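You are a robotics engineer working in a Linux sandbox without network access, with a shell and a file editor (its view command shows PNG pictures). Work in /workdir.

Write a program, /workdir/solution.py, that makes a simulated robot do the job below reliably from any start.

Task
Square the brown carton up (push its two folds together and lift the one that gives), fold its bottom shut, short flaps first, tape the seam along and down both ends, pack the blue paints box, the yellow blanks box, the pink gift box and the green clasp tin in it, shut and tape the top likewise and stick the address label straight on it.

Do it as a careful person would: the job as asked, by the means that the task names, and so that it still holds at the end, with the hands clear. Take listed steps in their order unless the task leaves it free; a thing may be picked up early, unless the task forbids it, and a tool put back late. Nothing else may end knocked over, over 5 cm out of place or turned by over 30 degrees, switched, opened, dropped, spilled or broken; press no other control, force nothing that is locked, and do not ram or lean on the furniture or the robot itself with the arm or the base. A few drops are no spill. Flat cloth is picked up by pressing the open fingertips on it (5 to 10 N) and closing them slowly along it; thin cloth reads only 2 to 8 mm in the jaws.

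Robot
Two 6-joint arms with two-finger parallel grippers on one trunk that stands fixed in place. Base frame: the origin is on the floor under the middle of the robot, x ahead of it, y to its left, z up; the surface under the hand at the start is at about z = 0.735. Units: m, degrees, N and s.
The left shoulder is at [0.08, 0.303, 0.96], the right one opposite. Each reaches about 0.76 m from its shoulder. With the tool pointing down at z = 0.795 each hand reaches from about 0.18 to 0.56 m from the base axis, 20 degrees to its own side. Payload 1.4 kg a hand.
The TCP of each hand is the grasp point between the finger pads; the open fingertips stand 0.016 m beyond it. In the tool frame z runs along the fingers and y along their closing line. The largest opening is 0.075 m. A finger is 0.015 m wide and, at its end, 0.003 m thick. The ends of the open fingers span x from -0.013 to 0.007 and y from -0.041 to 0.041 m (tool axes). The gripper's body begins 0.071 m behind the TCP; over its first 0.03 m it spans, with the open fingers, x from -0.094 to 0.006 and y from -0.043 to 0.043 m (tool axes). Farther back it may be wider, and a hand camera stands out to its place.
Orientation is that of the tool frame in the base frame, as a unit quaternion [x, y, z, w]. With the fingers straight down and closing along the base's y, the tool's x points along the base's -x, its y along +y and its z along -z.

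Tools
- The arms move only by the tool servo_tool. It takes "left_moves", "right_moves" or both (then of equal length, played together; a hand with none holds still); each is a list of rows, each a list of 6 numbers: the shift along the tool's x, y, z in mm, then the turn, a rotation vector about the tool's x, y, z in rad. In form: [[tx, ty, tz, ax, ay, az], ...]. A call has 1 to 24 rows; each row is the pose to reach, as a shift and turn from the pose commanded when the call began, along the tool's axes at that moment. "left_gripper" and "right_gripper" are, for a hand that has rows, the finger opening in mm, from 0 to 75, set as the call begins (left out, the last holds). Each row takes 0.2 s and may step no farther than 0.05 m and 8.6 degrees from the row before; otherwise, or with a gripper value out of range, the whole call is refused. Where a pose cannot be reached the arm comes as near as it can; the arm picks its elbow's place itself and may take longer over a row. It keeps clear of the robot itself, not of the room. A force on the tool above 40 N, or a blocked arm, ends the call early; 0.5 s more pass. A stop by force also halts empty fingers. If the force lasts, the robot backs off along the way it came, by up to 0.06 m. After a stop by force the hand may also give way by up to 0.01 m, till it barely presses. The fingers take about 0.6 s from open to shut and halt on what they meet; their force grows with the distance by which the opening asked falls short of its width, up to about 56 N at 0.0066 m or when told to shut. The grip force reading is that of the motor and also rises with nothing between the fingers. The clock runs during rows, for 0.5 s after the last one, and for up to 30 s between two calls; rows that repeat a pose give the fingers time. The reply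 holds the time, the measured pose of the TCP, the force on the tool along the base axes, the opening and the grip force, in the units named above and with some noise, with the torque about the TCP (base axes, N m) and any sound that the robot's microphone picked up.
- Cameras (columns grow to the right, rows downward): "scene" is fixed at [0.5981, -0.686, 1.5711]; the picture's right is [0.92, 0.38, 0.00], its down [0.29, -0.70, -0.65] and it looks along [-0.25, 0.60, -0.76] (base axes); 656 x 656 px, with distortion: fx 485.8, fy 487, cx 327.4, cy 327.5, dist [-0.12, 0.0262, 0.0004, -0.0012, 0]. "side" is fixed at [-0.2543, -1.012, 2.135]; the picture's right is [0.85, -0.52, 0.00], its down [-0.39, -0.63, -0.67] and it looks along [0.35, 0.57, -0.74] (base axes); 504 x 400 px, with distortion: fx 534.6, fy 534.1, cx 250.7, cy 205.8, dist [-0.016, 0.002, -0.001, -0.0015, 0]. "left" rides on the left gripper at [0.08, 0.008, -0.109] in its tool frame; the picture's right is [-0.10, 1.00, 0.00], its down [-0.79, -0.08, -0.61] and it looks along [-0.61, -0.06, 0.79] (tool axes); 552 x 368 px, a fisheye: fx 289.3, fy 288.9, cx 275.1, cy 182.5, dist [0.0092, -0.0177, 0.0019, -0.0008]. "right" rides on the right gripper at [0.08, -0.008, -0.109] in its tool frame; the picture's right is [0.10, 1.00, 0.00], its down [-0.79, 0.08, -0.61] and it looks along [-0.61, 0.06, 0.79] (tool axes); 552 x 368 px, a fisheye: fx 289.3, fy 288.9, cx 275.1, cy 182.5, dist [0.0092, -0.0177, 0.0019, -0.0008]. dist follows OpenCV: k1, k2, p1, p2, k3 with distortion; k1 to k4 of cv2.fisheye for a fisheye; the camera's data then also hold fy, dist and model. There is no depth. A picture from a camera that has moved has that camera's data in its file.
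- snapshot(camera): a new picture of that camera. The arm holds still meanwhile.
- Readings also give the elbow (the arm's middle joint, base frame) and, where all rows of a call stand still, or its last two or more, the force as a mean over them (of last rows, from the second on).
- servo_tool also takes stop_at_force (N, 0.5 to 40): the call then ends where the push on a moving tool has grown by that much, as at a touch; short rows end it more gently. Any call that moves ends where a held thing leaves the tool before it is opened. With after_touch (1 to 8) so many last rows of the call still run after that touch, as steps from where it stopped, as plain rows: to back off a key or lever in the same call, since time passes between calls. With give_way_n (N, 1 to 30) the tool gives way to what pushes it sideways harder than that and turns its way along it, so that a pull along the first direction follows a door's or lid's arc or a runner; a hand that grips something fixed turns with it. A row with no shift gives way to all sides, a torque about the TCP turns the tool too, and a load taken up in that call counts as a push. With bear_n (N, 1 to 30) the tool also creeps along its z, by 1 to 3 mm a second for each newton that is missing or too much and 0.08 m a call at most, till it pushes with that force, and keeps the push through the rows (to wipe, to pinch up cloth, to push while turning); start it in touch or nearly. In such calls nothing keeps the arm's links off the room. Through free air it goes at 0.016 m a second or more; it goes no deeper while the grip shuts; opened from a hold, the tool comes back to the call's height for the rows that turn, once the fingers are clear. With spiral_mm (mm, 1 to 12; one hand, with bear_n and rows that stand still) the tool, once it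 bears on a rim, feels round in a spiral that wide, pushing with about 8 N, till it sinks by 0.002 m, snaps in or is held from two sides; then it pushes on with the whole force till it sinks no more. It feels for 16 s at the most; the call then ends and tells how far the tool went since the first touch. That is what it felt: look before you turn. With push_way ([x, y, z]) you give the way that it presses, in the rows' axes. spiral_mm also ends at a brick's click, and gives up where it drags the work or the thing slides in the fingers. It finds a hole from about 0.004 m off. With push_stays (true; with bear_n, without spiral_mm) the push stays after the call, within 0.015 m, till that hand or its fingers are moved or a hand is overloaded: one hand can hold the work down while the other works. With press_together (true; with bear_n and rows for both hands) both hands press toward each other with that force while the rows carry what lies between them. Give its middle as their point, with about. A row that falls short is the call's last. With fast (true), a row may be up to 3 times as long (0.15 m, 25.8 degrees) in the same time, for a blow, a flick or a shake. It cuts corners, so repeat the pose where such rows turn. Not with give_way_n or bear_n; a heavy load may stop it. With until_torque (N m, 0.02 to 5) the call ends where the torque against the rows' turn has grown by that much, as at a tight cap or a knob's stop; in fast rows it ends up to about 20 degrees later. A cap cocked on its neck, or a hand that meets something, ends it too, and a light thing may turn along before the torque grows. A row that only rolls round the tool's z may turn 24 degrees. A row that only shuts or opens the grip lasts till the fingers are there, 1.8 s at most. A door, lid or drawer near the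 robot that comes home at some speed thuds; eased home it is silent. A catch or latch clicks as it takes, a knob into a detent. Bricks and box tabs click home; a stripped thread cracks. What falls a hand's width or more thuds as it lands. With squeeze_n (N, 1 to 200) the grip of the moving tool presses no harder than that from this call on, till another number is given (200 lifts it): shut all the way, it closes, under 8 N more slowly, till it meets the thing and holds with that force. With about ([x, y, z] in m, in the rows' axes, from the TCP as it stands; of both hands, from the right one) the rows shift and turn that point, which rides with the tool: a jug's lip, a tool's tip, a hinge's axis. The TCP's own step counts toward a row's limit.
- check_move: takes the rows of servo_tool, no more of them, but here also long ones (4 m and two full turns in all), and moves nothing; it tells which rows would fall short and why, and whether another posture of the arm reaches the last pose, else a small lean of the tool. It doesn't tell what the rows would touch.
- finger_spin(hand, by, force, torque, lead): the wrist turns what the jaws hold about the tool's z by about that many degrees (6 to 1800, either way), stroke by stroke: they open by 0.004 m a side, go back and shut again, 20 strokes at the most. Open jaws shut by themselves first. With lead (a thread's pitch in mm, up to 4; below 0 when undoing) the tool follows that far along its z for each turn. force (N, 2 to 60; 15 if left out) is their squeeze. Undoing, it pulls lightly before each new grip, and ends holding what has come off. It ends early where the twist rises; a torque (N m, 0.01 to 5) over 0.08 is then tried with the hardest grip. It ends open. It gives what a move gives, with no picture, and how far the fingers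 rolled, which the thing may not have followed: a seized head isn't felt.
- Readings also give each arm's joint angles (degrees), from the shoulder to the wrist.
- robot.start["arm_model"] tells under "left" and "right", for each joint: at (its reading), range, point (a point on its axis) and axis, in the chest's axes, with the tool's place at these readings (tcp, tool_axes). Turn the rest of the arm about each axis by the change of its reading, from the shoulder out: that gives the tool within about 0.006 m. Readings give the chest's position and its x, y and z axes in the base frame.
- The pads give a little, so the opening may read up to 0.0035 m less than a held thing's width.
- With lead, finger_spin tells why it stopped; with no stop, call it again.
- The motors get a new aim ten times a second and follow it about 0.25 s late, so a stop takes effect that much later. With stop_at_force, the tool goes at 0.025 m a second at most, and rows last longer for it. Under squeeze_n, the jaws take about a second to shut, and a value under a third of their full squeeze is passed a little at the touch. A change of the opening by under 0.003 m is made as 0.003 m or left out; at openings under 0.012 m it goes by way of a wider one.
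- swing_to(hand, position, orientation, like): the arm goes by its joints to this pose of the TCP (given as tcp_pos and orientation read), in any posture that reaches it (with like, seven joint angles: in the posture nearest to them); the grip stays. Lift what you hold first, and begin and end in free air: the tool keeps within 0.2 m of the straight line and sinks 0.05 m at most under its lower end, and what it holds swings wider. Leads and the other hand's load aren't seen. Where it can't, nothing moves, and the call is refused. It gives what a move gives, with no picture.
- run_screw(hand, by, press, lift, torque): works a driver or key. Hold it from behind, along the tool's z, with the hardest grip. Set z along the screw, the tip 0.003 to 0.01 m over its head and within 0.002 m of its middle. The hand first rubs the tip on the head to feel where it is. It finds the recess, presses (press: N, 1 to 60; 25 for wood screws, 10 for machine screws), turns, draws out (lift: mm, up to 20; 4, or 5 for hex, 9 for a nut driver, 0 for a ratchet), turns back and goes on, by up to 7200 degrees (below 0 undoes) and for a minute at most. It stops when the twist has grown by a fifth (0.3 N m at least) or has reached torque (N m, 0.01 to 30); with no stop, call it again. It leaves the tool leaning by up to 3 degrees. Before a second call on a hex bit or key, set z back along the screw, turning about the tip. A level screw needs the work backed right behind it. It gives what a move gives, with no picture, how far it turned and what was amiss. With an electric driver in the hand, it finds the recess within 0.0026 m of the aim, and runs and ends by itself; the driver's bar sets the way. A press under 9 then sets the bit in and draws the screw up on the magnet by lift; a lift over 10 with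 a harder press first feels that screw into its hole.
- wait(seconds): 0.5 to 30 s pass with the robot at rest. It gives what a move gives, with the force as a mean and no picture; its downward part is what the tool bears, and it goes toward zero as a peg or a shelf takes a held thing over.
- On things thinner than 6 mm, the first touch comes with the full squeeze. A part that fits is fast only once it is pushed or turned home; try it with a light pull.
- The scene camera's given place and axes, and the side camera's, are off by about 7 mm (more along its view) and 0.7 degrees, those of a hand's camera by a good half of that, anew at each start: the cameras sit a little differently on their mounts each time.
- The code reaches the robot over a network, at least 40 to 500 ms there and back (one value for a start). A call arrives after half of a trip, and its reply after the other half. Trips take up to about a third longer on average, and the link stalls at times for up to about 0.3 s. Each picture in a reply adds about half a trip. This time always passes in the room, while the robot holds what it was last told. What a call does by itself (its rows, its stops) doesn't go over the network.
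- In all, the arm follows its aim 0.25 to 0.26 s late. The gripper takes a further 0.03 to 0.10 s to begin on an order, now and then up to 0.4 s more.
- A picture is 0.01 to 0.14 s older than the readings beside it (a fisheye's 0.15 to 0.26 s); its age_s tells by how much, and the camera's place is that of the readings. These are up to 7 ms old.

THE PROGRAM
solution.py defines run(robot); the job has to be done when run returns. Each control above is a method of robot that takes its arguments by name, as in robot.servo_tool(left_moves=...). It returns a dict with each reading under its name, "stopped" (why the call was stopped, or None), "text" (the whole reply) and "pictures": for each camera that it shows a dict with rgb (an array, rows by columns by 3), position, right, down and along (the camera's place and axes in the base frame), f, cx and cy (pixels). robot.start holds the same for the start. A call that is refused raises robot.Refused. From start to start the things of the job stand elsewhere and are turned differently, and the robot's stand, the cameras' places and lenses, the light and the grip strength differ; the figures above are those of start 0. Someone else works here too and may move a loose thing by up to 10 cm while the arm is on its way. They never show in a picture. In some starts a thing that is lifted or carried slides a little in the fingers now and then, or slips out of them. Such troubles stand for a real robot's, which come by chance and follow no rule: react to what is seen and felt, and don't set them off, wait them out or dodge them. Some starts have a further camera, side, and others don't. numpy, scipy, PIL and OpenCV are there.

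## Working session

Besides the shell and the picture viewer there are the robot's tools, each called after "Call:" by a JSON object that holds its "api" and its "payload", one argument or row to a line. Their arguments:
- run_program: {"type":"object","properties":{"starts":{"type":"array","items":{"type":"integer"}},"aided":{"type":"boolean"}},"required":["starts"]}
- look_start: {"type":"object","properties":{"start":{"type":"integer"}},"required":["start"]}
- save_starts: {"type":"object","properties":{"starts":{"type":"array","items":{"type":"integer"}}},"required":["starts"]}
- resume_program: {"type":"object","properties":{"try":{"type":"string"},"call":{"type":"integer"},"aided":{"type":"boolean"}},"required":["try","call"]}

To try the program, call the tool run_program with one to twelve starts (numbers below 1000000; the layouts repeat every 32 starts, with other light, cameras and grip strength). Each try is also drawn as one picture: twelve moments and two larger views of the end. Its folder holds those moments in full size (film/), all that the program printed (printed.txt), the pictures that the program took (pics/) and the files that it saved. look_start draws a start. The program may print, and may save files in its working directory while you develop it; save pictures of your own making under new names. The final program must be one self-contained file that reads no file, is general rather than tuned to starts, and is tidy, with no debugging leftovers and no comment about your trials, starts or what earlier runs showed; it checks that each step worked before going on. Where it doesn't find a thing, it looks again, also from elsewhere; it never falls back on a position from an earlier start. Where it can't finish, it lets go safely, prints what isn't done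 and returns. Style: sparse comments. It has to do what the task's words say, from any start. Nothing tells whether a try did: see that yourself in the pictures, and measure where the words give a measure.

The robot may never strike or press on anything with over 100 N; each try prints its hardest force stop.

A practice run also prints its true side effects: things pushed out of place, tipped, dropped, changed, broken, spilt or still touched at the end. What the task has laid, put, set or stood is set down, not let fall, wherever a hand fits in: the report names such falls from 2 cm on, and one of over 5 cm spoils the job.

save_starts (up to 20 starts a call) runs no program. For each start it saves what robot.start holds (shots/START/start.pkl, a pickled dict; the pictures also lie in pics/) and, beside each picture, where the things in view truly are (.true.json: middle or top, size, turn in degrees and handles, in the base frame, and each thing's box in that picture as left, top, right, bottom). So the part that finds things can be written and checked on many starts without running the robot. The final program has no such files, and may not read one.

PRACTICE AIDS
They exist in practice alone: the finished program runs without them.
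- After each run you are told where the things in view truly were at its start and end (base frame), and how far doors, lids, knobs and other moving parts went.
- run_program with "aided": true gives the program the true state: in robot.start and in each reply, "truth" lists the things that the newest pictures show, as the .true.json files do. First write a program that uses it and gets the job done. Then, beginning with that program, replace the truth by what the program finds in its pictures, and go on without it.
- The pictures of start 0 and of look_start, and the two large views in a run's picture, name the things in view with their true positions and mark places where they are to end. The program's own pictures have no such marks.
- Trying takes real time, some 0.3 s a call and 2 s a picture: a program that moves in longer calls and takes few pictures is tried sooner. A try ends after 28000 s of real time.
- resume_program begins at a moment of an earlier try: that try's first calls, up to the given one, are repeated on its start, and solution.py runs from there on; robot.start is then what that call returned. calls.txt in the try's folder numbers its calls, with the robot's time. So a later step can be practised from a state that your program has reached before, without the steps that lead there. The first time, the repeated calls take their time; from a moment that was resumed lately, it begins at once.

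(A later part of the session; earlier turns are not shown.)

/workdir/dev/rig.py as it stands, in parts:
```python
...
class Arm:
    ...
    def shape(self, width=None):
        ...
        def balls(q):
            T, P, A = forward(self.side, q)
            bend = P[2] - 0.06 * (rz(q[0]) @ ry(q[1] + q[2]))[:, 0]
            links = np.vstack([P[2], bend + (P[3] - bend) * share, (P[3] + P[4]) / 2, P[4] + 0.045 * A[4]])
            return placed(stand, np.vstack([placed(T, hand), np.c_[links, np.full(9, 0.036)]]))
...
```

```bash
cd /workdir; cat dev/setup.py; cat dev/things.py
```

```text
from hands import *

SEAM = 112
UPPER_TIP = vec(-0.003, 0.007, 0.016)


def at_fold(C, gap=0.0):
    """The left hand at the fold of the flat carton that stays."""
    return C @ tip((0, 0.185 + gap, 0.004), rx(-38) @ down(), (-0.003, -0.003, 0.016))


def fold_point(angle):
    return vec(0, -0.035, CARD) + rx(-angle) @ vec(0, -2 * HALF_SHORT, 0)


def under_fold(C, angle, gap=0.0):
    """The right hand at the fold that gives, when that has been raised by an angle."""
    R = rx(np.interp(angle, (60, 140), (38, 15))) @ down(0, np.interp(angle, (20, 90), (0, 15)))
    return C @ tip(fold_point(angle) - (0, gap, 0), R, UPPER_TIP)


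def pinch(pitch, aside=15):
    return ry(pitch) @ rz(aside) @ down(0, 90, -90)


def on_top_flap(x):
    """The poses from before to round the uppermost bottom flap of the lying carton."""
    middle = tube(x) @ vec(0, 0, 0, 1) * 2 - planar(x) @ vec(0, HALF_SHORT, CARD / 2, 1)
    top = frame(middle[:3], rz(x[2]))
    return [top @ frame((-0.142, 0, 0.022), pinch(42)), top @ frame((-0.095, 0, 0.002), pinch(25))]


class Setup(Hands):
    """Making room, and raising the flat carton to an open one that stands bottom up."""

    shear = 8

    def squaring_room(self, x):
        """The spheres that carton and hands take while it is dragged to x and squared there."""
        C, flat = planar(x), self.seen['flat']
        sweep = [box for s in (0.25, 0.5, 0.75, 1) for box in bulk_of('flat', flat + s * np.r_[x[:2] - flat[:2], wrap(x[2] - flat[2])])]
        lean = [(C @ frame((0, 0.195, 0), rx(-45)) @ frame((0, 0, 0.075)), (0.13, 0.02, 0.075))]
        hands = [self.L.balls(at_fold(C, 0.015), 0), self.R.balls(under_fold(C, 2, 0.015), 0.008)]
        return np.vstack([filling(sweep + lean), *hands])

    def parking(self, reserved):
        """A place where the tape gun can be changed from the hold by which it is fetched to that for taping, with the former."""
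        R, boxes, options = self.R, self.space.boxes(('flat', 'gun', *GOODS)), []
        goods, test = [self.space[name] for name in GOODS if name in self.space], self.graspable(R, 'gun')
        hold = next((hold for hold in BY_HANDLE if test(planar(self.seen['gun']) @ hold)), BY_HANDLE[-1])
        for x in itertools.product(np.arange(0.28, 0.66, 0.03), np.arange(-0.62, -0.2, 0.03), (-110, -95, -80, -65, 65, 80, 95, 110)):
            room = min(R.room(up(planar(x) @ T, high)) for T in (hold, FOR_TAPING) for high in (0, 0.05))
            if room > 3 and x[0] > self.near + 0.06 and x[1] > self.right + 0.07:
                gun = filling(bulk_of('gun', x))
                hand = np.vstack([R.balls(planar(x) @ T, 0.045) for T in (hold, FOR_TAPING)])
                gap = min(clearance(bulk_of('gun', x), reserved), clearance(boxes, np.vstack([gun, hand])) - 0.01)
                crowd = sum(clearance(thing, np.vstack([gun, hand])) < 0.015 for thing in goods)
                options.append((min(gap, 0.03) * 600 + min(room, 12) - 6 * crowd + 20 * min(x[1] - self.right, 0.14), gap, vec(*x)))
        return max(options, key=lambda option: option[0], default=(0, -1, None))[1:] + (hold,)

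    def plan_table(self):
        """Choose where the carton is squared and worked on, and where the tape gun waits."""
        self.bench = frame((max(0.43, self.near + 0.09), 0, TABLE), rz(SEAM))
        boxes, spots, least = self.space.boxes(('flat', 'gun', *GOODS)), [], max(0.39, self.near + 0.06)
        self.turning = np.array([(*at(self.bench, p), 0.05) for p in grid(*[np.linspace(-0.12, 0.12, 7)] * 2, 0.03).reshape(-1, 3)
                                 if np.hypot(*p[:2]) < 0.13])
        for x in itertools.product(least + vec(0, 0.025, 0.05), np.arange(-0.14, 0.1, 0.03), (-10, 0, 10, 20, 30)):
            x = vec(*x)
            poses = on_top_flap(np.r_[x, 0]) + [under_fold(planar(x), a) for a in (2, 90, 140)]
            if min(self.L.room(at_fold(planar(x))), *map(self.R.room, poses)) > 3:
                gap = min(clearance(boxes, self.squaring_room(x)), *(clearance(boxes, self.R.balls(T)) + 0.02 for T in poses[:2]))
                spots.append((np.abs((x - (0.42, -0.02, 3)) / (0.05, 0.06, 20)).sum() - 300 * min(gap, 0.025), x))
        plans = []
        for cost, x in sorted(spots, key=lambda spot: spot[0])[:8]:
            room = np.vstack([self.squaring_room(x), self.turning])
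            gap, park, hold = self.parking(room)
            plans.append((cost - 200 * min(gap, 0.02), x, park, hold, room))
            if gap > 0.02:
                break
        _, self.squaring, self.park, self.by_handle, room = min(plans, key=lambda plan: plan[0])
        hands = [self.R.balls(planar(self.park) @ T, 0.045) for T in (self.by_handle, FOR_TAPING)]
        self.reserved = np.vstack([room, filling(bulk_of('gun', self.park)), *hands])

    def move_gun(self, x):
        """Bring the tape gun to a place, by way of another if no one hold serves for both."""
        R, self.bound = self.R, x
        for _ in range(4):
            if R.held:
                self.put(R, self.spot)
            self.find_again('gun')
            if alike(self.seen['gun'], x) and 'gun' in self.home:
                return
            hold, self.spot = self.onward_hold('gun', self.seen['gun']), x
            if hold is None:
                hold, self.spot = self.staging('gun', self.turning)
            if hold is None:
                hold, self.spot = self.by_handle, x
            self.take(R, 'gun', hold)
        raise Failure('the tape gun does not stay where it is put')

    def clear_table(self):
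        """Move the goods out of the way of the work, and the tape gun to where it waits."""
        pics = self.overview()
        for name in GOODS:
            self.check_on(name, pics)
        self.plan_table()
        say('plan', self.squaring, self.park)  #dbg
        for turn_no in range(4):
            in_the_way = [name for name in GOODS if clearance(self.space[name], self.reserved) < 0.01]
            moved = [self.attempt(self.restage, name, self.reserved) for name in in_the_way]
            if in_the_way and not any(moved):
                self.attempt(self.slide, in_the_way[turn_no % len(in_the_way)], self.reserved)
        self.park_gun()

    def park_gun(self):
        self.attempt(self.move_gun, self.park, tries=4, arms=[self.R])

    def check_on(self, name, pics=None):
        """Look for a thing anew if the fixed cameras show that it is no longer where it was."""
        pics = pics or self.overview()
        fit = self.refit(name, pics, self.seen[name], 0.015)
        if fit.shown > 0.6 and fit.support < 0.45:
            self.search(name, pics)

    def see_flat(self):
        self.stand_aside(filling(self.space['flat'])[:, :3], self.arms)
        pics = self.overview()
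        if not self.note_down('flat', self.refit('flat', pics, self.seen['flat'], 0.04), 0.7):
            self.search('flat', pics)
        return self.seen['flat']

    def drag_flat(self):
        """Slide the flat carton under two fingertips to where it is squared."""
        for _ in range(5):
            x = self.see_flat()
            by = np.r_[self.squaring[:2] - x[:2], wrap(self.squaring[2] - x[2])]
            if np.abs(by / (0.012, 0.018, 6)).max() < 1:
                return
            by /= np.ceil(abs(by[2]) / 50 + 1e-6)
            line = rz(-x[2] - by[2] / 2)[:, 1]
            line *= min(0.13, 0.095 / (abs(line[0]) + 1e-6))

            def tips(s, high=0.0):
                return {arm: arm.within(tip(at(planar(x + s * by), arm.side * line + (0.011 + high) * UP),
                                            rx(-15 * arm.side) @ down(0, 10))) for arm in self.arms}

            self.travel(tips(0, 0.05), {self.L: 0, self.R: 0})
            self.move(tips(0), step=0.015)
            self.bear({arm: -4 * UP for arm in self.arms})
            way = [tips(s) for s in np.linspace(0.2, 1, 5)]
            pull = {arm: 1.5 * units((way[-1][arm] - way[-2][arm])[:3, 3]) - 4 * UP for arm in self.arms}
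            self.move({arm: [poses[arm] for poses in way] for arm in self.arms}, step=0.015, push=pull)
            self.bear({arm: NONE for arm in self.arms})
            self.move(tips(1, 0.04), step=0.02)
            self.seen['flat'], self.space['flat'] = x + by, bulk_of('flat', x + by)
        raise Failure('the carton does not slide')

    def push_folds(self, C):
        """Push the two folds of the flat carton together until the one that gives rises."""
        L, R = self.arms
        Y = C[:3, 1]
        self.bear({L: -2 * UP, R: -2 * UP})
        self.move({L: at_fold(C), R: under_fold(C, 2)}, rows=10, push={L: -5 * Y - 2 * UP, R: 5 * Y - 2 * UP})
        start = {arm: arm.touch for arm in self.arms}
        self.tell('touch', L, R)  #dbg
        for force, lift in ((14, 0), (18, 0.012), (22, 0.02), (26, 0.026), (28, 0.035)):
            self.move({L: at_fold(C), R: up(under_fold(C, 2), lift)}, rows=3, push={L: -force * Y - 2 * UP, R: force * Y + 0.5 * UP})
            closed, risen = (R.touch - start[R] - L.touch + start[L]) @ Y, (R.touch - start[R])[2]
            self.tell((force, round(closed, 3), round(risen, 3)), L, R)  #dbg
            if closed > 0.035:
                raise Failure('a fingertip slipped over the fold')
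            if risen > 0.022:
                return
        raise Failure('the fold does not rise')

    def raise_fold(self, start):
        """Carry the fold that gives up and over, so far beyond square that it springs back to square."""
        L, R = self.arms
        C = planar(self.seen['flat'])
        Y = C[:3, 1]
        L.contact, R.contact = vec(-0.003, -0.003, 0.016), UPPER_TIP
        self.travel({L: up(at_fold(C, 0.015), 0.035), R: up(under_fold(C, start, 0.015), 0.035)}, {L: 0, R: 0.008})
        self.move({L: at_fold(C, 0.015), R: under_fold(C, start, 0.015)}, step=0.01)
        if start < 10:
            self.push_folds(C)
        else:
            self.move({L: at_fold(C), R: under_fold(C, start)}, rows=6, push={L: -2 * Y - 2 * UP, R: Y})
        for angle, aim, share in ((25, 0.185, 1), (45, 0.185, 1), (65, 0.185, 1), (85, 0.185, 1), (100, 0.185, 1), (110, 0.12, 1),
                                  (112, 0.09, 1), (125, 0.11, 1), (136, 0.11, 1), (120, 0.1, 0.4), (95, 0.03, 0)):
            if angle < start:
                continue
            bracing = L.push.any() and angle < 112
            way, arc = unit(vec(0, aim, 0) - fold_point(angle)), rx(-angle)[:, 2]
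            force = C[:3, :3] @ way * min(14, share * min(0.1 + 0.016 * angle, 0.9) / 0.15 / max(way @ arc, 0.05))
            self.move({L: at_fold(C) if bracing else L.within(shifted(at_fold(C), 0.1 * Y + 0.13 * UP)), R: under_fold(C, angle)},
                      step=0.015, push={R: force, L: bracing * (-(force @ Y) * Y - 2 * UP)})
            if angle > 130:
                self.call('wait', seconds=4)
            self.tell(angle, L, R)  #dbg
        self.move({R: shifted(R.goal, 0.03 * UP - 0.04 * Y)})
        L.contact = R.contact = TIP

    def watch(self, shape, x, spread, shift=0.03, turns=(-10, -5, 0, 5, 10), least=0.6):
        """The carton's shape as the fixed cameras see it, if need be with the free hands drawn aside."""
        for again in (False, True):
            if again:
                self.stand_aside(shape.corners(x).reshape(-1, 3), [arm for arm in self.arms if not arm.push.any() and not arm.held])
            pics = self.overview()
            fit = Fit(pics, shape, seek(pics, shape, x, shift, turns), spread, (9, 6, 4, 3, 2.5))
            self.robot.judge_carton(pics, shape, fit)  #dbg
            if fit.support > least and fit.shown > (0.3 if again else 0.55):
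                return fit.x
        raise Failure('the carton is not as it should be')

    def see_tube(self):
        """Where the lying carton is and how far it has been raised."""
        self.space['flat'] = [(planar(self.seen['flat']) @ frame((0, 0.07, 0.077)), (0.13, 0.17, 0.08))]
        self.stand_aside(filling(self.space['flat'])[:, :3], self.arms)
        pics, shape = self.overview(), carton_shape(tube, OPEN)
        starts = [seek(pics, shape, np.r_[self.seen['flat'], shear, OPEN], 0.05, (-10, 0, 10)) for shear in (10, -5, -20, -40, -60, -85)]
        fit = max((Fit(pics, shape, x, (0.03, 0.03, 10, 10, 0, 0, 0, 0), (9, 6, 4, 3, 2.5)) for x in starts), key=lambda f: f.count * f.support)
        self.robot.judge_carton(pics, shape, fit)  #dbg
        if fit.support < 0.6:
            raise Failure('the carton is not as it should be')
        self.seen['flat'], self.space['flat'] = fit.x[:3], carton_bulk(tube(fit.x), OPEN, OPEN)
        return fit.x

    def stand_up(self, x):
        """Pinch the lying carton by a bottom flap and stand it bottom up at the bench."""
        R, (before, around) = self.R, on_top_flap(x)
        self.travel({R: up(before, 0.06)}, {R: 0.065})
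        self.move({R: before}, step=0.015)
        self.move({R: around}, step=0.015)
        self.move({R: up(around, 0.02)}, rows=5, jaws={R: 0}, squeeze_n=200)
        self.tell('pinch', R)  #dbg
        if not 0.0012 < R.width < 0.006:
            self.move({R: [around, before, up(before, 0.06)]}, step=0.015, jaws={R: 0.065})
            raise Failure('the flap is not pinched')
        C, D = frame(around[:3, 3], rz(x[2])), self.bench @ frame((0, HALF_SHORT, 0), rz(90))
        way = [C @ frame((0.01, 0, 0.115), pinch(35)), frame((D[0, 3], -0.02, 1.03), rz(-25) @ pinch(65)),
               frame((D[0, 3], -0.07, 1.02), rz(-80) @ pinch(90)), D @ frame((0, 0, 0.26), pinch(100))]
        self.move({R: way}, step=0.025)
        self.move({R: D @ frame((0, 0, 0.222), pinch(95))}, step=0.01)
        self.grip(R, 0.04, rows=3)
        del self.space['flat']
        self.place_carton(up(self.bench, 0.127), OPEN, OPEN)
        self.move({R: R.within(D @ frame((0.003, 0, 0.28), pinch(105)), 0)})

    def square_up(self):
        """Raise the carton from wherever it has got to, until it stays square, and stand it up."""
        for _ in range(4):
            if 'flat' not in self.space:
                return
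            x = self.see_tube()
            if x[3] > -7:
                return self.stand_up(x)
            if x[3] < -80:
                self.drag_flat()
            self.raise_fold(2 if x[3] < -80 else 90 + x[3])
        raise Failure('the carton does not stay square')

    def place_carton(self, B, upper, lower):
        self.box, self.upper, self.lower = B, upper, lower
        self.space['carton'] = carton_bulk(B, upper, lower)

    def see_carton(self, upper=None, loose=0, **options):
        """The frame of the standing carton, given roughly how its upper flaps stand."""
        high, upper = self.box[2, 3], self.upper if upper is None else upper
        x = np.r_[self.box[:2, 3], heading(self.box[:3, 0]), self.shear, upper]
        x = self.watch(carton_shape(lambda x: planar(x, high), self.lower), x,
                       (0.03, 0.03, 10, 1.5 + abs(self.shear) / 2, *[loose] * 4), **options)
        self.shear = x[3]
        self.place_carton(planar(x, high), x[4:], self.lower)
        return self.box

    def checkpoint(self, tag):  #dbg
        type(self.robot).__name__ == 'Dry' or keep(self, tag)  #dbg

    def tell(self, what, *arms):  #dbg
        say(self.robot.n, what, *['%s lag %s P %s' % (a.name[0], (a.lag * 1000).round(0), a.pressing.round(0)) for a in arms], self.robot.peek())  #dbg
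from see import *

HALF_LONG, HALF_SHORT, FLAP, CARD = 0.11, 0.075, 0.076, 0.0035
GOODS = {'blue': (0.095, 0.045, 0.038), 'yellow': (0.085, 0.05, 0.034), 'pink': (0.07, 0.05, 0.028), 'green': (0.047, 0.047, 0.034)}
LABEL_HIGH = 0.075
OPEN, SHUT, FLAT = (0, 0, 0, 0), (90, 90, 90, 90), np.eye(4)


def flat_faces():
    """The carton lying flat: the fold that gives at -y, the bottom flaps at -x."""
    def face(x0, x1, y0, y1):
        return 'card', [(x, y, np.interp(y, (0.035, 0.185), (0.0128, 0.007))) for x, y in oblong(x0, x1, y0, y1)]

    faces = [face(-0.051, 0.051, -0.185, 0.035), face(-0.047, 0.047, 0.035, 0.185)]
    for s in (-1, 1):
        faces += [face(s * 0.051, s * 0.127, -0.182, 0.032), face(s * 0.047, s * 0.123, 0.038, 0.182)]
    return faces


def carton_faces(shear, upper, lower):
    """Walls and flaps about the walls' middle; the flaps' angles count inward and are those at +x, -x, +y and -y."""
    across, faces = rz(-shear)[:, 1] * HALF_SHORT, []
    ends = ((1, -1), (1, 1)), ((-1, 1), (-1, -1)), ((1, 1), (-1, 1)), ((-1, -1), (1, -1))
    for pair, high, above, below in zip(ends, (0.047, 0.047, 0.051, 0.051), upper, lower):
        a, b = (vec(i * HALF_LONG, 0, 0) + j * across for i, j in pair)
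        along = unit(b - a)
        out = vec(along[1], -along[0], 0)
        a, b = a + (out - along) * CARD / 2, b + (out + along) * CARD / 2
        faces.append([a - high * UP, b - high * UP, b + high * UP, a + high * UP])
        for way, angle in ((UP, np.radians(above)), (-UP, np.radians(below))):
            p, q = a + 0.004 * along + high * way, b - 0.004 * along + high * way
            flap = (FLAP + CARD / 2 * np.sin(angle)) * (np.cos(angle) * way - np.sin(angle) * out)
            faces.append([p, q, q + flap, p + flap])
    return np.array(faces)


def carton_shape(pose, lower):
    """The carton by x, y, yaw, shear and the angles of its upper flaps; pose gives its frame from them."""
    return Shape([('card', face) for face in carton_faces(0, OPEN, lower)], lambda x: at(pose(x), carton_faces(x[3], x[4:], lower)))


def carton_bulk(B, upper, lower):
    boxes = [(B, (0.112, 0.077, 0.053))]
    for k, face in enumerate(at(B, carton_faces(0, upper, lower))):
        if k % 3:
            along, out = face[1] - face[0], face[3] - face[0]
            R = np.column_stack([unit(along), unit(out), unit(np.cross(along, out))])
            boxes.append((frame(face.mean(0), R), (np.linalg.norm(along) / 2, FLAP / 2, CARD / 2)))
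    return boxes


def tube(x):
    """The frame of the carton that lies where the flat one lay and has been raised to a shear."""
    middle = rx(-x[3]) @ vec(0, 0, HALF_SHORT) + (0, HALF_SHORT, CARD / 2)
    return planar(x) @ frame(middle, np.array([(0, 0, 1), (1, 0, 0), (0, 1, 0)]))


def goods_faces(tint):
    long, wide, high = GOODS[tint]
    return prism(tint, circle(0, 0, long / 2) if long == wide else oblong(-long / 2, long / 2, -wide / 2, wide / 2), 0, high)


SHAPES = {tint: Shape(goods_faces(tint)) for tint in GOODS}
SHAPES['flat'] = Shape(flat_faces())
SHAPES['gun'] = Shape(prism('red', oblong(-0.189, -0.06, -0.0374, -0.0174), 0.016, 0.043) + prism('roll', circle(0, 0, 0.0535), 0.006, 0.054)
                      + [('red', [(*p, 0.0545) for p in circle(0, 0, 0.036)])])
SHAPES['label'] = Shape([('white', [(*p, LABEL_HIGH) for p in oblong(-0.057, 0.057, -0.038, 0.038)])]
                        + prism('dark', oblong(-0.024, 0.084, -0.059, 0.059), 0, 0.0726))

# The room that each thing takes, as boxes (middle, half sizes) in its own frame.
BULK = {tint: [((0, 0, size[2] / 2), np.divide(size, 2))] for tint, size in GOODS.items()}
BULK['flat'] = [((0, 0, 0.006), (0.127, 0.185, 0.007))]
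BULK['gun'] = [((-0.124, -0.027, 0.029), (0.066, 0.012, 0.016)), ((0, 0, 0.029), (0.05, 0.05, 0.029)),
               ((0.078, -0.025, 0.029), (0.04, 0.046, 0.029))]
BULK['label'] = [((0.03, 0, 0.038), (0.056, 0.06, 0.038)), ((0, 0, 0.07), (0.057, 0.038, 0.007))]


def bulk_of(name, x, lie=FLAT):
    return [(planar(x) @ lie @ frame(middle), half) for middle, half in BULK[name]]


def resting(name, R):
    """The frame of a thing that is turned by R and rests on z = 0, with the part that is grasped over the origin."""
    middle = R @ BULK[name][0][0]
    return frame((-middle[0], -middle[1], -(SHAPES[name].faces @ R[2]).min()), R)


# The ways in which a thing may come to lie when it is dropped.
LIES = {tint: [FLAT, resting(tint, rx(90)), resting(tint, ry(90))][:3 - (tint == 'green')] for tint in GOODS}
LIES['gun'] = [FLAT] + [resting('gun', R) for R in (rx(180), rx(-90) @ rz(-21.6), rx(90) @ rz(6.6))]
```

```bash
cd /workdir; cat dev/work.py; cat dev/harness.py
```

```text
from seal import *

FLOOR = 0.0085
# For each turn of the carton about its seam, the height of its middle.
POSTURES = {180: 0.127, -90: 0.077, 90: 0.077, 0: 0.053}
# Where each of the goods enters the carton and where it ends: x, x, y, z, and its tilt away from the wall.
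STOWAGE = {'blue': (-0.035, -0.058, 0.037, FLOOR, 15), 'yellow': (-0.04, -0.062, -0.037, FLOOR, -15),
           'pink': (-0.04, -0.06, -0.03, FLOOR + GOODS['yellow'][2], -8), 'green': (0.025, 0.024, 0.028, FLOOR, 6)}
LABEL_SIDE = -0.029
ON_CARTON = frame((0, LABEL_SIDE, TOP), rz(180))
LABEL = Shape([('white', [(*p, 0) for p in oblong(-0.057, 0.057, -0.038, 0.038)])])


def on_end(pivot, yaw, arm, gap):
    """One corner of the shut fingertips against an end wall, so that the carton can swing about it."""
    R = rz(yaw + 90 - 90 * arm.side)
    return tip(pivot + R[:, 0] * (END + 0.003 + gap), R @ rx(-30 * arm.side) @ down(180, 40, -120 * arm.side))


class Job(Sealing):
    """Turning the carton over, packing and labelling it."""

    def see_posture(self):
        """How the carton with its shut bottom is turned about its seam, and its place."""
        x = np.r_[self.box[:2, 3], heading(self.box[:3, 0]), 0, OPEN]
        self.stand_aside(filling(self.space['carton'])[:, :3], self.arms)
        pics, fits = self.overview(), []
        for roll, high in POSTURES.items():
            shape = carton_shape(lambda x, T=frame(high * UP, rx(roll)): planar(x) @ T, SHUT)
            fit = Fit(pics, shape, seek(pics, shape, x, 0.08, range(-24, 25, 8)), (0.03, 0.03, 10, 0, 4, 4, 4, 4), (9, 6, 4, 3, 2.5))
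            fits.append((fit.count * fit.support, roll, fit, shape))
        _, roll, fit, shape = max(fits, key=lambda f: f[0])
        say('postures', [(f[1], round(f[0])) for f in fits]); self.robot.judge_carton(pics, shape, fit)  #dbg
        if fit.support < 0.6:
            raise Failure('the carton is not as it should be')
        self.place_carton(planar(fit.x) @ frame(POSTURES[roll] * UP, rx(roll)), fit.x[4:], SHUT)
        return roll, fit.x[:3]

    def swing(self, pivot, high, low, yaw):
        """Hang the carton between two fingertips at a pivot, let it swing round and set it down on the bench."""
        def clasp(p, yaw, gap=0.0):
            return {arm: on_end(p, yaw, arm, gap) for arm in self.arms}

        def squeeze(yaw, force):
            return {arm: -arm.side * force * rz(yaw)[:, 0] for arm in self.arms}

        now, spot = heading(self.box[:3, 0]), self.bench[:3, 3]
        self.travel(clasp(pivot, now, 0.022), {arm: 0 for arm in self.arms})
        self.settle(*self.arms)
        self.move(clasp(pivot, now), step=0.006, push=squeeze(now, 1))
        self.bear(squeeze(now, 6))
        self.tell('clasp', *self.arms)  #dbg
        self.space['carton'] = [(frame(spot + 0.09 * UP, rz(yaw)), (0.112, 0.13, 0.09))]
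        self.move(clasp(spot + (high - 0.03) * UP, 98), step=0.012, push=squeeze(98, 6))
        self.move(clasp(spot + high * UP, 98), step=0.008)
        self.move(clasp(spot + high * UP, yaw), rows=8, push=squeeze(yaw, 6))
        self.tell('hung', *self.arms)  #dbg
        self.move(clasp(spot + low * UP, yaw), step=0.009)
        self.tell('down', *self.arms)  #dbg
        self.bear(squeeze(yaw, 0))
        self.move(clasp(spot + low * UP, yaw, 0.022))
        self.box = frame(spot, rz(yaw))

    def turn_upright(self):
        for _ in range(6):
            roll, x = self.see_posture()
            if roll == 0:
                return
            if roll == 180:
                self.swing(at(planar(x), (0, 0.05, 0.121)), 0.205, 0.128, 98)
            else:
                self.swing(at(planar(x), (0, -0.032 * np.sign(roll), 0.075)), 0.14, 0.084, SEAM)
        raise Failure('the carton does not turn over')

    def fetch(self, name):
        """Take one of the goods as it has to be held for packing, moving it first if that cannot be done where it is."""
        for _ in range(4):
            self.check_on(name)
            hold = self.onward_hold(name, self.seen[name])
            if hold is not None:
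                return self.take(self.packer(name), name, hold)
            if not self.restage(name, self.turning):
                self.slide(name, self.turning)
        raise Failure(f'the {WORDS[name]} cannot be taken')

    def lies_inside(self, name):
        """Whether the packing hand's camera shows one of the goods in the carton, from where it is or from above."""
        arm = self.packer(name)
        points = at(self.box, grid(np.arange(-0.105, 0.106, 0.005), np.arange(-0.07, 0.071, 0.005)))
        for again in (False, True):
            pic = self.peer(arm, self.box[:3, 3]) if again else self.look(arm.name)
            if pic:
                match, blue = (from_above([pic], tint, points)[0].astype(np.float32) for tint in (name, 'blue'))
                if name == 'yellow':
                    match *= 1 - cv2.dilate(blue, np.ones((5, 5)))
                say('  inside', name, match.sum())  #dbg
                if match.sum() > 16:
                    return True
        return False

    def stow(self, name):
        arm = self.packer(name)
        if not arm.held:
            if name not in self.space and self.lies_inside(name):
                return
            self.find_again(name)
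            self.fetch(name)
        F, (entry, x, y, z, tilt) = up(self.see_carton(loose=4), TABLE - self.box[2, 3]), STOWAGE[name]
        facing = heading(-arm.hold[:3, 0])
        hold = frame(R=rz(90 + 90 * arm.side - facing + wrap(facing, 180) * (name != 'green'))) @ arm.hold

        def pose(x, y, z, share=1.0):
            return F @ frame((x, y, z), rx(tilt * share)) @ hold

        z += 0.025 * abs(np.sin(np.radians(tilt)))
        way = [arm.within(pose(entry, 0, 0.215, 0), 6), arm.within(pose(entry, 0.6 * y, 0.137, 0.6), 4), arm.within(pose(x + 0.002, y, 0.097), 2)]
        self.travel({arm: way[0]})
        self.settle(arm)
        self.move({arm: way[1:]}, step=0.015)
        self.settle(arm)
        self.tell('in', arm)  #dbg
        self.move({arm: [pose(x + 0.002, y, z + 0.01), pose(x, y, z - 0.002)]}, step=0.011)
        self.tell('set', arm)  #dbg
        if arm.lag[2] > 0.017 or np.hypot(*arm.lag[:2]) > 0.025:
            self.move({arm: way[::-1]}, step=0.02)
            raise Failure(f'the {WORDS[name]} does not go in')
        self.unload(arm)
        self.grip(arm, arm.width + 0.011, rows=3)
        self.move({arm: [pose(x + 0.002, y, z + 0.03), *way[::-1]]}, step=0.02)
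        self.tell('out', arm)  #dbg
        if not self.lies_inside(name):
            raise Failure(f'the {WORDS[name]} is not in the carton')

    def pack(self):
        self.attempt(self.set_straight, SEAM)
        for name in STOWAGE:
            self.stand_aside(filling(self.space['carton'])[:, :3], [self.other(self.packer(name))])
            self.attempt(self.stow, name, tries=4)
            self.checkpoint(name)  #dbg

    def return_gun(self):
        if 'gun' in self.home:
            self.attempt(self.move_gun, self.home['gun'], tries=4)

    def peel_label(self, pinches):
        """Pinch the label's free end, deeper at each try, and lift it off the feeder; gives the hold."""
        L, deep = self.L, next(pinches)
        self.check_on('label')
        A, roomy = planar(self.seen['label'], TABLE + LABEL_HIGH), self.roomy(L, 0.026, ('label',))
        holds = [tip((deep - 0.057, 0, 0), down(yaw, lean, -90)) for lean in (65, 72, 57, 50) for yaw in (0, 12, -12, 24, -24)]
        hold = next((h for h in holds if all(roomy(A @ h @ frame((0, 0, -back)), 3, 0.01) for back in (0, 0.06))), holds[0])
        self.travel({L: A @ hold @ frame((0, 0, -0.06))}, {L: 0.026})
        self.settle(L)
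        pics, shape = [self.look(L.name)], SHAPES['label'].posed(lambda x: planar(x, TABLE + x[3]))
        starts = [seek(pics, shape, np.r_[self.seen['label'], z], 0.025, (-6, 0, 6)) for z in np.linspace(-0.02, 0.02, 9)]
        fit = Fit(pics, shape, max(starts, key=lambda x: likeness(pics, shape, x)), (0.01, 0.01, 5, 0.01), (14, 9, 6, 4, 3, 2.5))
        say('  close', self.seen['label'], fit.x, fit.support, fit.count, fit.shown)  #dbg
        if fit.support < 0.55:
            self.stand_aside(A[None, :3, 3], [L])
            self.search('label')
            raise Failure('the label is not where it was')
        A = planar(fit.x, TABLE + LABEL_HIGH + fit.x[3])
        self.move({L: A @ hold @ frame((0, 0, -0.03))}, step=0.015)
        self.settle(L)
        self.move({L: [up(A @ hold, -0.002), up(A @ hold, -0.022 * hold[2, 2])]}, step=0.008, rows=2)
        self.grip(L, 0, rows=6)
        self.tell(('label', L.width), L)  #dbg
        self.move({L: up(A @ hold, 0.025)}, step=0.006)
        self.move({L: L.within(up(A @ hold @ frame((0, 0, -0.02)), 0.07))}, step=0.012)
        self.travel({L: up(self.box @ ON_CARTON @ hold, 0.08)})
        spots = grid(np.linspace(-0.045, 0.045, 7), np.linspace(-0.028, 0.028, 5), LABEL_HIGH)
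        white, shown = from_above(self.overview(), 'white', at(planar(self.seen['label']), spots))
        say('  feeder', white.mean(), shown.mean())  #dbg
        if white.sum() > 0.6 * max(shown.sum(), 8):
            raise Failure('the label is still on the feeder')
        return hold

    def stick_label(self):
        L, R = self.arms
        self.attempt(self.set_straight, SEAM)
        hold = self.attempt(self.peel_label, iter((0.012, 0.015, 0.018, 0.02)), tries=4)
        self.checkpoint('peeled')  #dbg
        B = self.box
        A = B @ ON_CARTON

        def dab(x, high=0.0):
            return R.within(B @ tip((x, LABEL_SIDE, TOP + high), down(0, 35)))

        self.settle(L)
        self.move({L: [up(A @ hold, 0.04), up(A @ hold, 0.006)]}, step=0.008)
        self.travel({R: dab(-0.04, 0.04)}, {R: 0.036})
        for x in (-0.04, -0.005):
            self.move({R: [dab(x, 0.015), dab(x)]}, step=0.01, push={R: NONE})
            self.bear({R: -6 * UP})
        self.grip(L, 0.008, rows=3)
        self.move({L: shifted(L.goal, 0.05 * B[:3, 0])}, step=0.008)
        self.move({L: L.within(shifted(L.goal, 0.04 * B[:3, 0] + 0.055 * UP))})
        self.stand_aside(at(B, TOP * UP)[None], [L])
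        self.move({R: up(R.goal, 0.012)}, rows=2, push={R: NONE})
        for width, xs in ((0.056, (0.02, 0.046, -0.02, -0.046)), (0.016, (-0.046, -0.015, 0.015, 0.046))):
            self.rub_down([B @ frame((x, LABEL_SIDE, TOP)) for x in xs], width)
        self.stand_aside(at(B, TOP * UP)[None], [R])
        self.see_label()

    def see_label(self):
        """Make sure that the label lies on the carton, and straight."""
        B = self.see_carton()
        pics, shape = self.overview(), LABEL.posed(lambda x: planar(x, B[2, 3] + TOP))
        x = seek(pics, shape, np.r_[(B @ ON_CARTON)[:2, 3], heading(B[:3, 0])], 0.03, range(-16, 17, 4))
        fit = Fit(pics, shape, x, (0.02, 0.02, 10))
        say('  label', at(inv(B), (*fit.x[:2], 0))[:2], wrap(fit.x[2] - heading(B[:3, 0]), 180), fit.support, fit.count, fit.shown)  #dbg
        if fit.support < 0.5 or abs(wrap(fit.x[2] - heading(B[:3, 0]), 180)) > 8:
            raise Failure('the label is not straight on the carton')

    def stand_bottom_up(self):
        self.attempt(self.drag_flat)
        self.attempt(self.square_up, tries=4)

    def steps(self):
        return (('finding the things', lambda: self.attempt(self.get_bearings)),
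                ('making room', self.clear_table),
                ('squaring the carton', self.stand_bottom_up),
                ('shutting and taping the bottom', lambda: self.seal(False)),
                ('turning the carton upright', lambda: self.attempt(self.turn_upright)),
                ('packing', self.pack),
                ('shutting and taping the top', lambda: self.seal(True)),
                ('putting the tape gun back', self.return_gun),
                ('labelling', self.stick_label))

    def give_up(self):
        """Put down what is held, return the tape gun and draw the hands back, as far as that can be done."""
        def put_back(arm):
            if arm.held in GOODS:
                self.put(arm, self.seen[arm.held])

        def draw_back():
            self.stand_aside(vec(0.45, 0, TABLE)[None], self.arms)

        self.withdraw(self.arms)
        for step, *args in ((put_back, self.L), (put_back, self.R), (self.return_gun,), (draw_back,)):
            with contextlib.suppress(Failure):
                self.attempt(step, *args, tries=1)


def run(robot):
    robot = Spy(robot)  #dbg
    job = Job(robot)
    steps = job.steps()
    for k, (what, step) in enumerate(steps):
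        say('#####', what, robot.n)  #dbg
        try:
            step()
        except (Failure, ValueError, robot.Refused) as trouble:
            say('FAILED', what, trouble, traceback.format_exc())  #dbg
            print(f'Stopped because {trouble}. Not done: ' + '; '.join(what for what, _ in steps[k:]) + '.')
            job.give_up()
            return
        keep(job, what)  #dbg
    print('The carton is packed, sealed and labelled.')
import pickle, os, sys, time, traceback
import numpy as np
np.set_printoptions(precision=3,suppress=True,linewidth=200)
_log=None
def say(*a):
    global _log
    if _log is None: _log=open('log.txt','w')
    print(*a,file=_log,flush=True)
class Spy:
    """Counts calls, logs replies and keeps the newest truth."""
    def __init__(s,robot,n=0):
        s._r=robot; s.peeking=0; s.start=robot.start; s.Refused=robot.Refused; s.n=n; s.truth={}; s.log=[]; s._take(robot.start)
    def _take(s,r):
        for t in r.get('truth') or []: s.truth[t['name']]=dict(t,n=s.n)
    def __getattr__(s,name):
        if name.startswith('__'): raise AttributeError(name)
        f=getattr(s._r,name)
        def g(**k):
            r=f(**k); s.n+=1; s._take(r); s.last=r
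            extra=[l for l in r['text'].split('\n') if not l.startswith(('clock','left_','right_','chest','left joints','right joints','stops so far','stopped in row'))]
            if name!='snapshot' and (extra or r.get('stopped')): say('  [%d]'%s.n,name,r.get('stopped'),extra)
            return r
        return g
    def saw(s,c,pic):
        import cv2
        os.makedirs('snaps',exist_ok=True); p=s.last['pictures'][c]
        pickle.dump(({k:v for k,v in p.items() if k!='rgb'},pic.T,pic.blind.astype(np.float32),pic.cast,s.last.get('truth')),open(f'snaps/{s.n:04d}_{c}.pkl','wb')); cv2.imwrite(f'snaps/{s.n:04d}_{c}.png',p['rgb'][:,:,::-1])
    def judge(s,name,fit):
        import vt
        x=vt.true_x(s.truth,name); d=None if x is None else np.r_[(fit.x-x)[:2]*1000,vt.wrap((fit.x-x)[2],vt.SIGNS[name][3] or 1e-9)].round(1)
        say(s.n,'saw',name,fit.x,'%.2f/%d'%(fit.support,fit.count),'err',d)
    def peek(s):
        if not getattr(s,'peeking',0): return ''
        s.snapshot(camera='scene'); return s.carton()
    def gun(s,arm,B):
        if not getattr(s,'peeking',0): return ''
        import seal as M
        s.snapshot(camera='scene'); t=s.truth.get('red tape gun')
        if not t or t['n']!=s.n or not t.get('handles'): return s.carton()
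        G=arm.pose@M.inv(arm.hold); c=M.vec(*t['centre']); d=M.unit(M.vec(*t['handles'][0])-c); m=G[:3,:3]@M.unit(M.vec(-.093,-.018,0))
        T=M.frame(c,M.Rot.from_rotvec(np.cross(m,d)).as_matrix()@G[:3,:3]); a=s.truth.get('brown carton')
        Bt=B
        if a and a['n']==s.n:
            c=min((M.vec(*a['centre'])+M.rz(a['yaw'])@M.vec(0,k,0) for k in (.075,-.075)),key=lambda c:np.linalg.norm(c-B[:3,3])); h=M.heading(B[:3,0])
            Bt=M.frame(c,M.rz(h+M.wrap(a['yaw']-h,180)))
        X=(M.inv(Bt)@T)[:3,0]
        return 'TRUE %s tilt %.0f'%(((M.at(M.inv(Bt)@T,(.142,-.05,0))-(0,0,.053))*1000).round(0),np.degrees(np.arctan2(-X[2],-X[0])))
    def judge_carton(s,pics,shape,fit):
        import vt,cv2
        os.makedirs('fits',exist_ok=True)
        cv2.imwrite(f'fits/{s.n:04d}.jpg',np.hstack([vt.crop(vt.show(pic,shape,fit.x),pic,shape.corners(fit.x).reshape(-1,3).mean(0),130) for pic in pics]))
        each=[vt.Fit([pic],shape,fit.x,[1e-6]+[0]*(len(fit.x)-1),(2.5,)) for pic in pics]
        say(s.n,'carton',fit.x[:2],fit.x[2:].round(0),*['%.2f/%d/%.1f'%(f.support,f.count,f.shown) for f in each],'|',s.carton())
    def __getstate__(s): return {}
    def __setstate__(s,d): pass
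    def carton(s):
        o=[]
        for k,t in s.truth.items():
            if 'carton' in k and t['n']>=s.n-2:
                k=k.replace('brown carton','').strip()
                if 'now' in t: abs(t['now'])>2.5 and o.append(''.join(w[0] for w in k.split())+('k' if k.startswith('back') else '')+'=%g'%t['now'])
                elif not k: o.append('C%s y%g t%g'%(t['centre'],t['yaw'],t['tilt']))
                else: pass
        return ' '.join(sorted(o))
def keep(g,tag=''):
    os.makedirs('ck',exist_ok=True); pickle.dump(g,open(f'ck/{g.robot.n}.pkl','wb')); say(f'== checkpoint {g.robot.n} {tag}')
def again(robot,run,n):
    g=pickle.load(open(f'/workdir/runs/{run}/ck/{n}.pkl','rb')); g.robot=Spy(robot,n)
    import rig
    if not hasattr(g,'home'): g.home={'gun':g.gun_home}; g.spot=g.park
    for a in g.arms: a.span=a.span or a.width
    if not hasattr(g,'fixed'): g.fixed,g.askew,g.watching={'scene':g.scene},{'scene':g.askew},['scene']
    if type(robot).__name__=='Dry': robot.adopt(g,run,n)
    return g
def guarded(f):
    def run(robot):
        t=time.time(); trace()
        try: f(robot)
        except Exception: say(traceback.format_exc()); print('EXC',traceback.format_exc()[-600 if type(robot).__name__=='Dry' else -90:])
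        say('real time',round(time.time()-t))
    return run

def trace():
    import rig
    plain=rig.Rig.send; f=open('trace.txt','w')
    def send(g,orders,jaws=None,**k):
        n=g.robot.n; aims={a:a.aim.copy() for a in orders}; plain(g,orders,jaws,**k); ok=1
        who=[x.name for x in traceback.extract_stack()[-6:-1] if x.name not in('run','<module>','<genexpr>','<lambda>')]
        for a in orders: print(n+1,g.robot.n,'/'.join(who[-3:]),a.name[0],len(orders[a]),'ok' if ok else 'STOP','q',aims[a].round(0),'dq',(a.link(a.motor,a.way)-aims[a]).round(1),'push',a.push.round(1),'P',a.pressing.round(1),'F',a.force,'w',a.width,file=f,flush=True)
        return ok
    rig.Rig.send=send
```

```bash
cd /workdir; sed -i 's/P\[4\] + 0.045 \* A\[4\]/P[4] + 0.065 * A[4]/' dev/rig.py; (python3 tools/dry.py work Job "$(cat /tmp/all.txt)" 0 1 2 3 4 5 6 7 8 9 10 11 12 13 14 15 > /tmp/dryA.txt 2>&1 &) ; python3 tools/dry.py work Job "$(cat /tmp/all.txt)" 16 17 18 19 20 21 22 23 24 25 26 27 28 29 30 31 > /tmp/dryB.txt 2>&1; sleep 5; cut -c1-200 /tmp/dryA.txt /tmp/dryB.txt | head -60
```

```text
0 1036s/12s shut_short:l:arm=-18 shut_short:r:arm=-18 peel_label:l:fixed=-6 
1 994s/12s shut_short:l:arm=-18 shut_short:r:arm=-18 peel_label:l:fixed=-6 
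2 886s/10s shut_short:l:arm=-18 shut_short:r:arm=-18 peel_label:l:fixed=-6 
3 997s/13s shut_short:l:arm=-18 shut_short:r:arm=-18 peel_label:l:fixed=-7 
4 927s/12s shut_short:l:arm=-13 shut_short:r:arm=-13 peel_label:l:fixed=-6 
5 990s/12s stand_up:r:trunk=-20 shut_short:l:arm=-18 shut_short:r:arm=-18 peel_label:l:fixed=-7 
6 994s/11s shut_short:l:arm=-18 shut_short:r:arm=-18 lower_to:r:fixed=-9 peel_label:l:fixed=-6 
7 922s/11s shut_short:l:arm=-18 shut_short:r:arm=-18 peel_label:l:fixed=-6 
8 1047s/13s shut_short:l:arm=-18 shut_short:r:arm=-18 peel_label:l:fixed=-7 
9 993s/11s shut_short:l:arm=-18 shut_short:r:arm=-18 peel_label:l:fixed=-6 
10 972s/12s shut_short:l:arm=-18 shut_short:r:arm=-18 peel_label:l:fixed=-6 
11 1022s/13s shut_short:l:arm=-18 shut_short:r:arm=-18 peel_label:l:fixed=-3 
12 915s/11s shut_short:l:arm=-18 shut_short:r:arm=-18 peel_label:l:fixed=-6 
13 901s/11s shut_short:l:arm=-18 shut_short:r:arm=-18 peel_label:l:fixed=-6 
14 940s/11s shut_short:l:arm=-18 shut_short:r:arm=-18 peel_label:l:fixed=-7 
15 913s/11s shut_short:l:arm=-18 shut_short:r:arm=-18 peel_label:l:fixed=-7 
16 965s/11s shut_short:l:arm=-18 shut_short:r:arm=-18 peel_label:l:fixed=-6 
17 974s/11s shut_short:l:arm=-18 shut_short:r:arm=-18 peel_label:l:fixed=-6 
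18 1038s/11s shut_short:l:arm=-18 shut_short:r:arm=-18 peel_label:l:fixed=-6 
19 1025s/12s stand_up:r:trunk=-17 shut_short:l:arm=-18 shut_short:r:arm=-18 lower_to:r:fixed=-14 peel_label:l:fixed=-6 
20 991s/11s shut_short:l:arm=-18 shut_short:r:arm=-18 peel_label:l:fixed=-6 
21 1019s/12s shut_short:l:arm=-18 shut_short:r:arm=-18 peel_label:l:fixed=-7 
22 954s/11s shut_short:l:arm=-18 shut_short:r:arm=-18 peel_label:l:fixed=-6 
23 972s/11s shut_short:l:arm=-18 shut_short:r:arm=-18 peel_label:l:fixed=-6 
24 1012s/12s shut_short:l:arm=-18 shut_short:r:arm=-18 peel_label:l:fixed=-6 
25 972s/12s shut_short:l:arm=-18 shut_short:r:arm=-18 peel_label:l:fixed=-6 
26 1033s/12s take:l:fixed=1 shut_short:l:arm=-18 shut_short:r:arm=-18 peel_label:l:fixed=-6 
27 947s/11s shut_short:l:arm=-18 shut_short:r:arm=-18 peel_label:l:fixed=-6 
28 995s/12s shut_short:l:arm=-18 shut_short:r:arm=-18 peel_label:l:fixed=-7 
29 966s/11s shut_short:l:arm=-18 shut_short:r:arm=-18 peel_label:l:fixed=-6 
30 894s/10s shut_short:l:arm=-18 shut_short:r:arm=-18 peel_label:l:fixed=-6 
31 932s/13s shut_short:l:arm=-18 shut_short:r:arm=-18 peel_label:l:fixed=-7 
```

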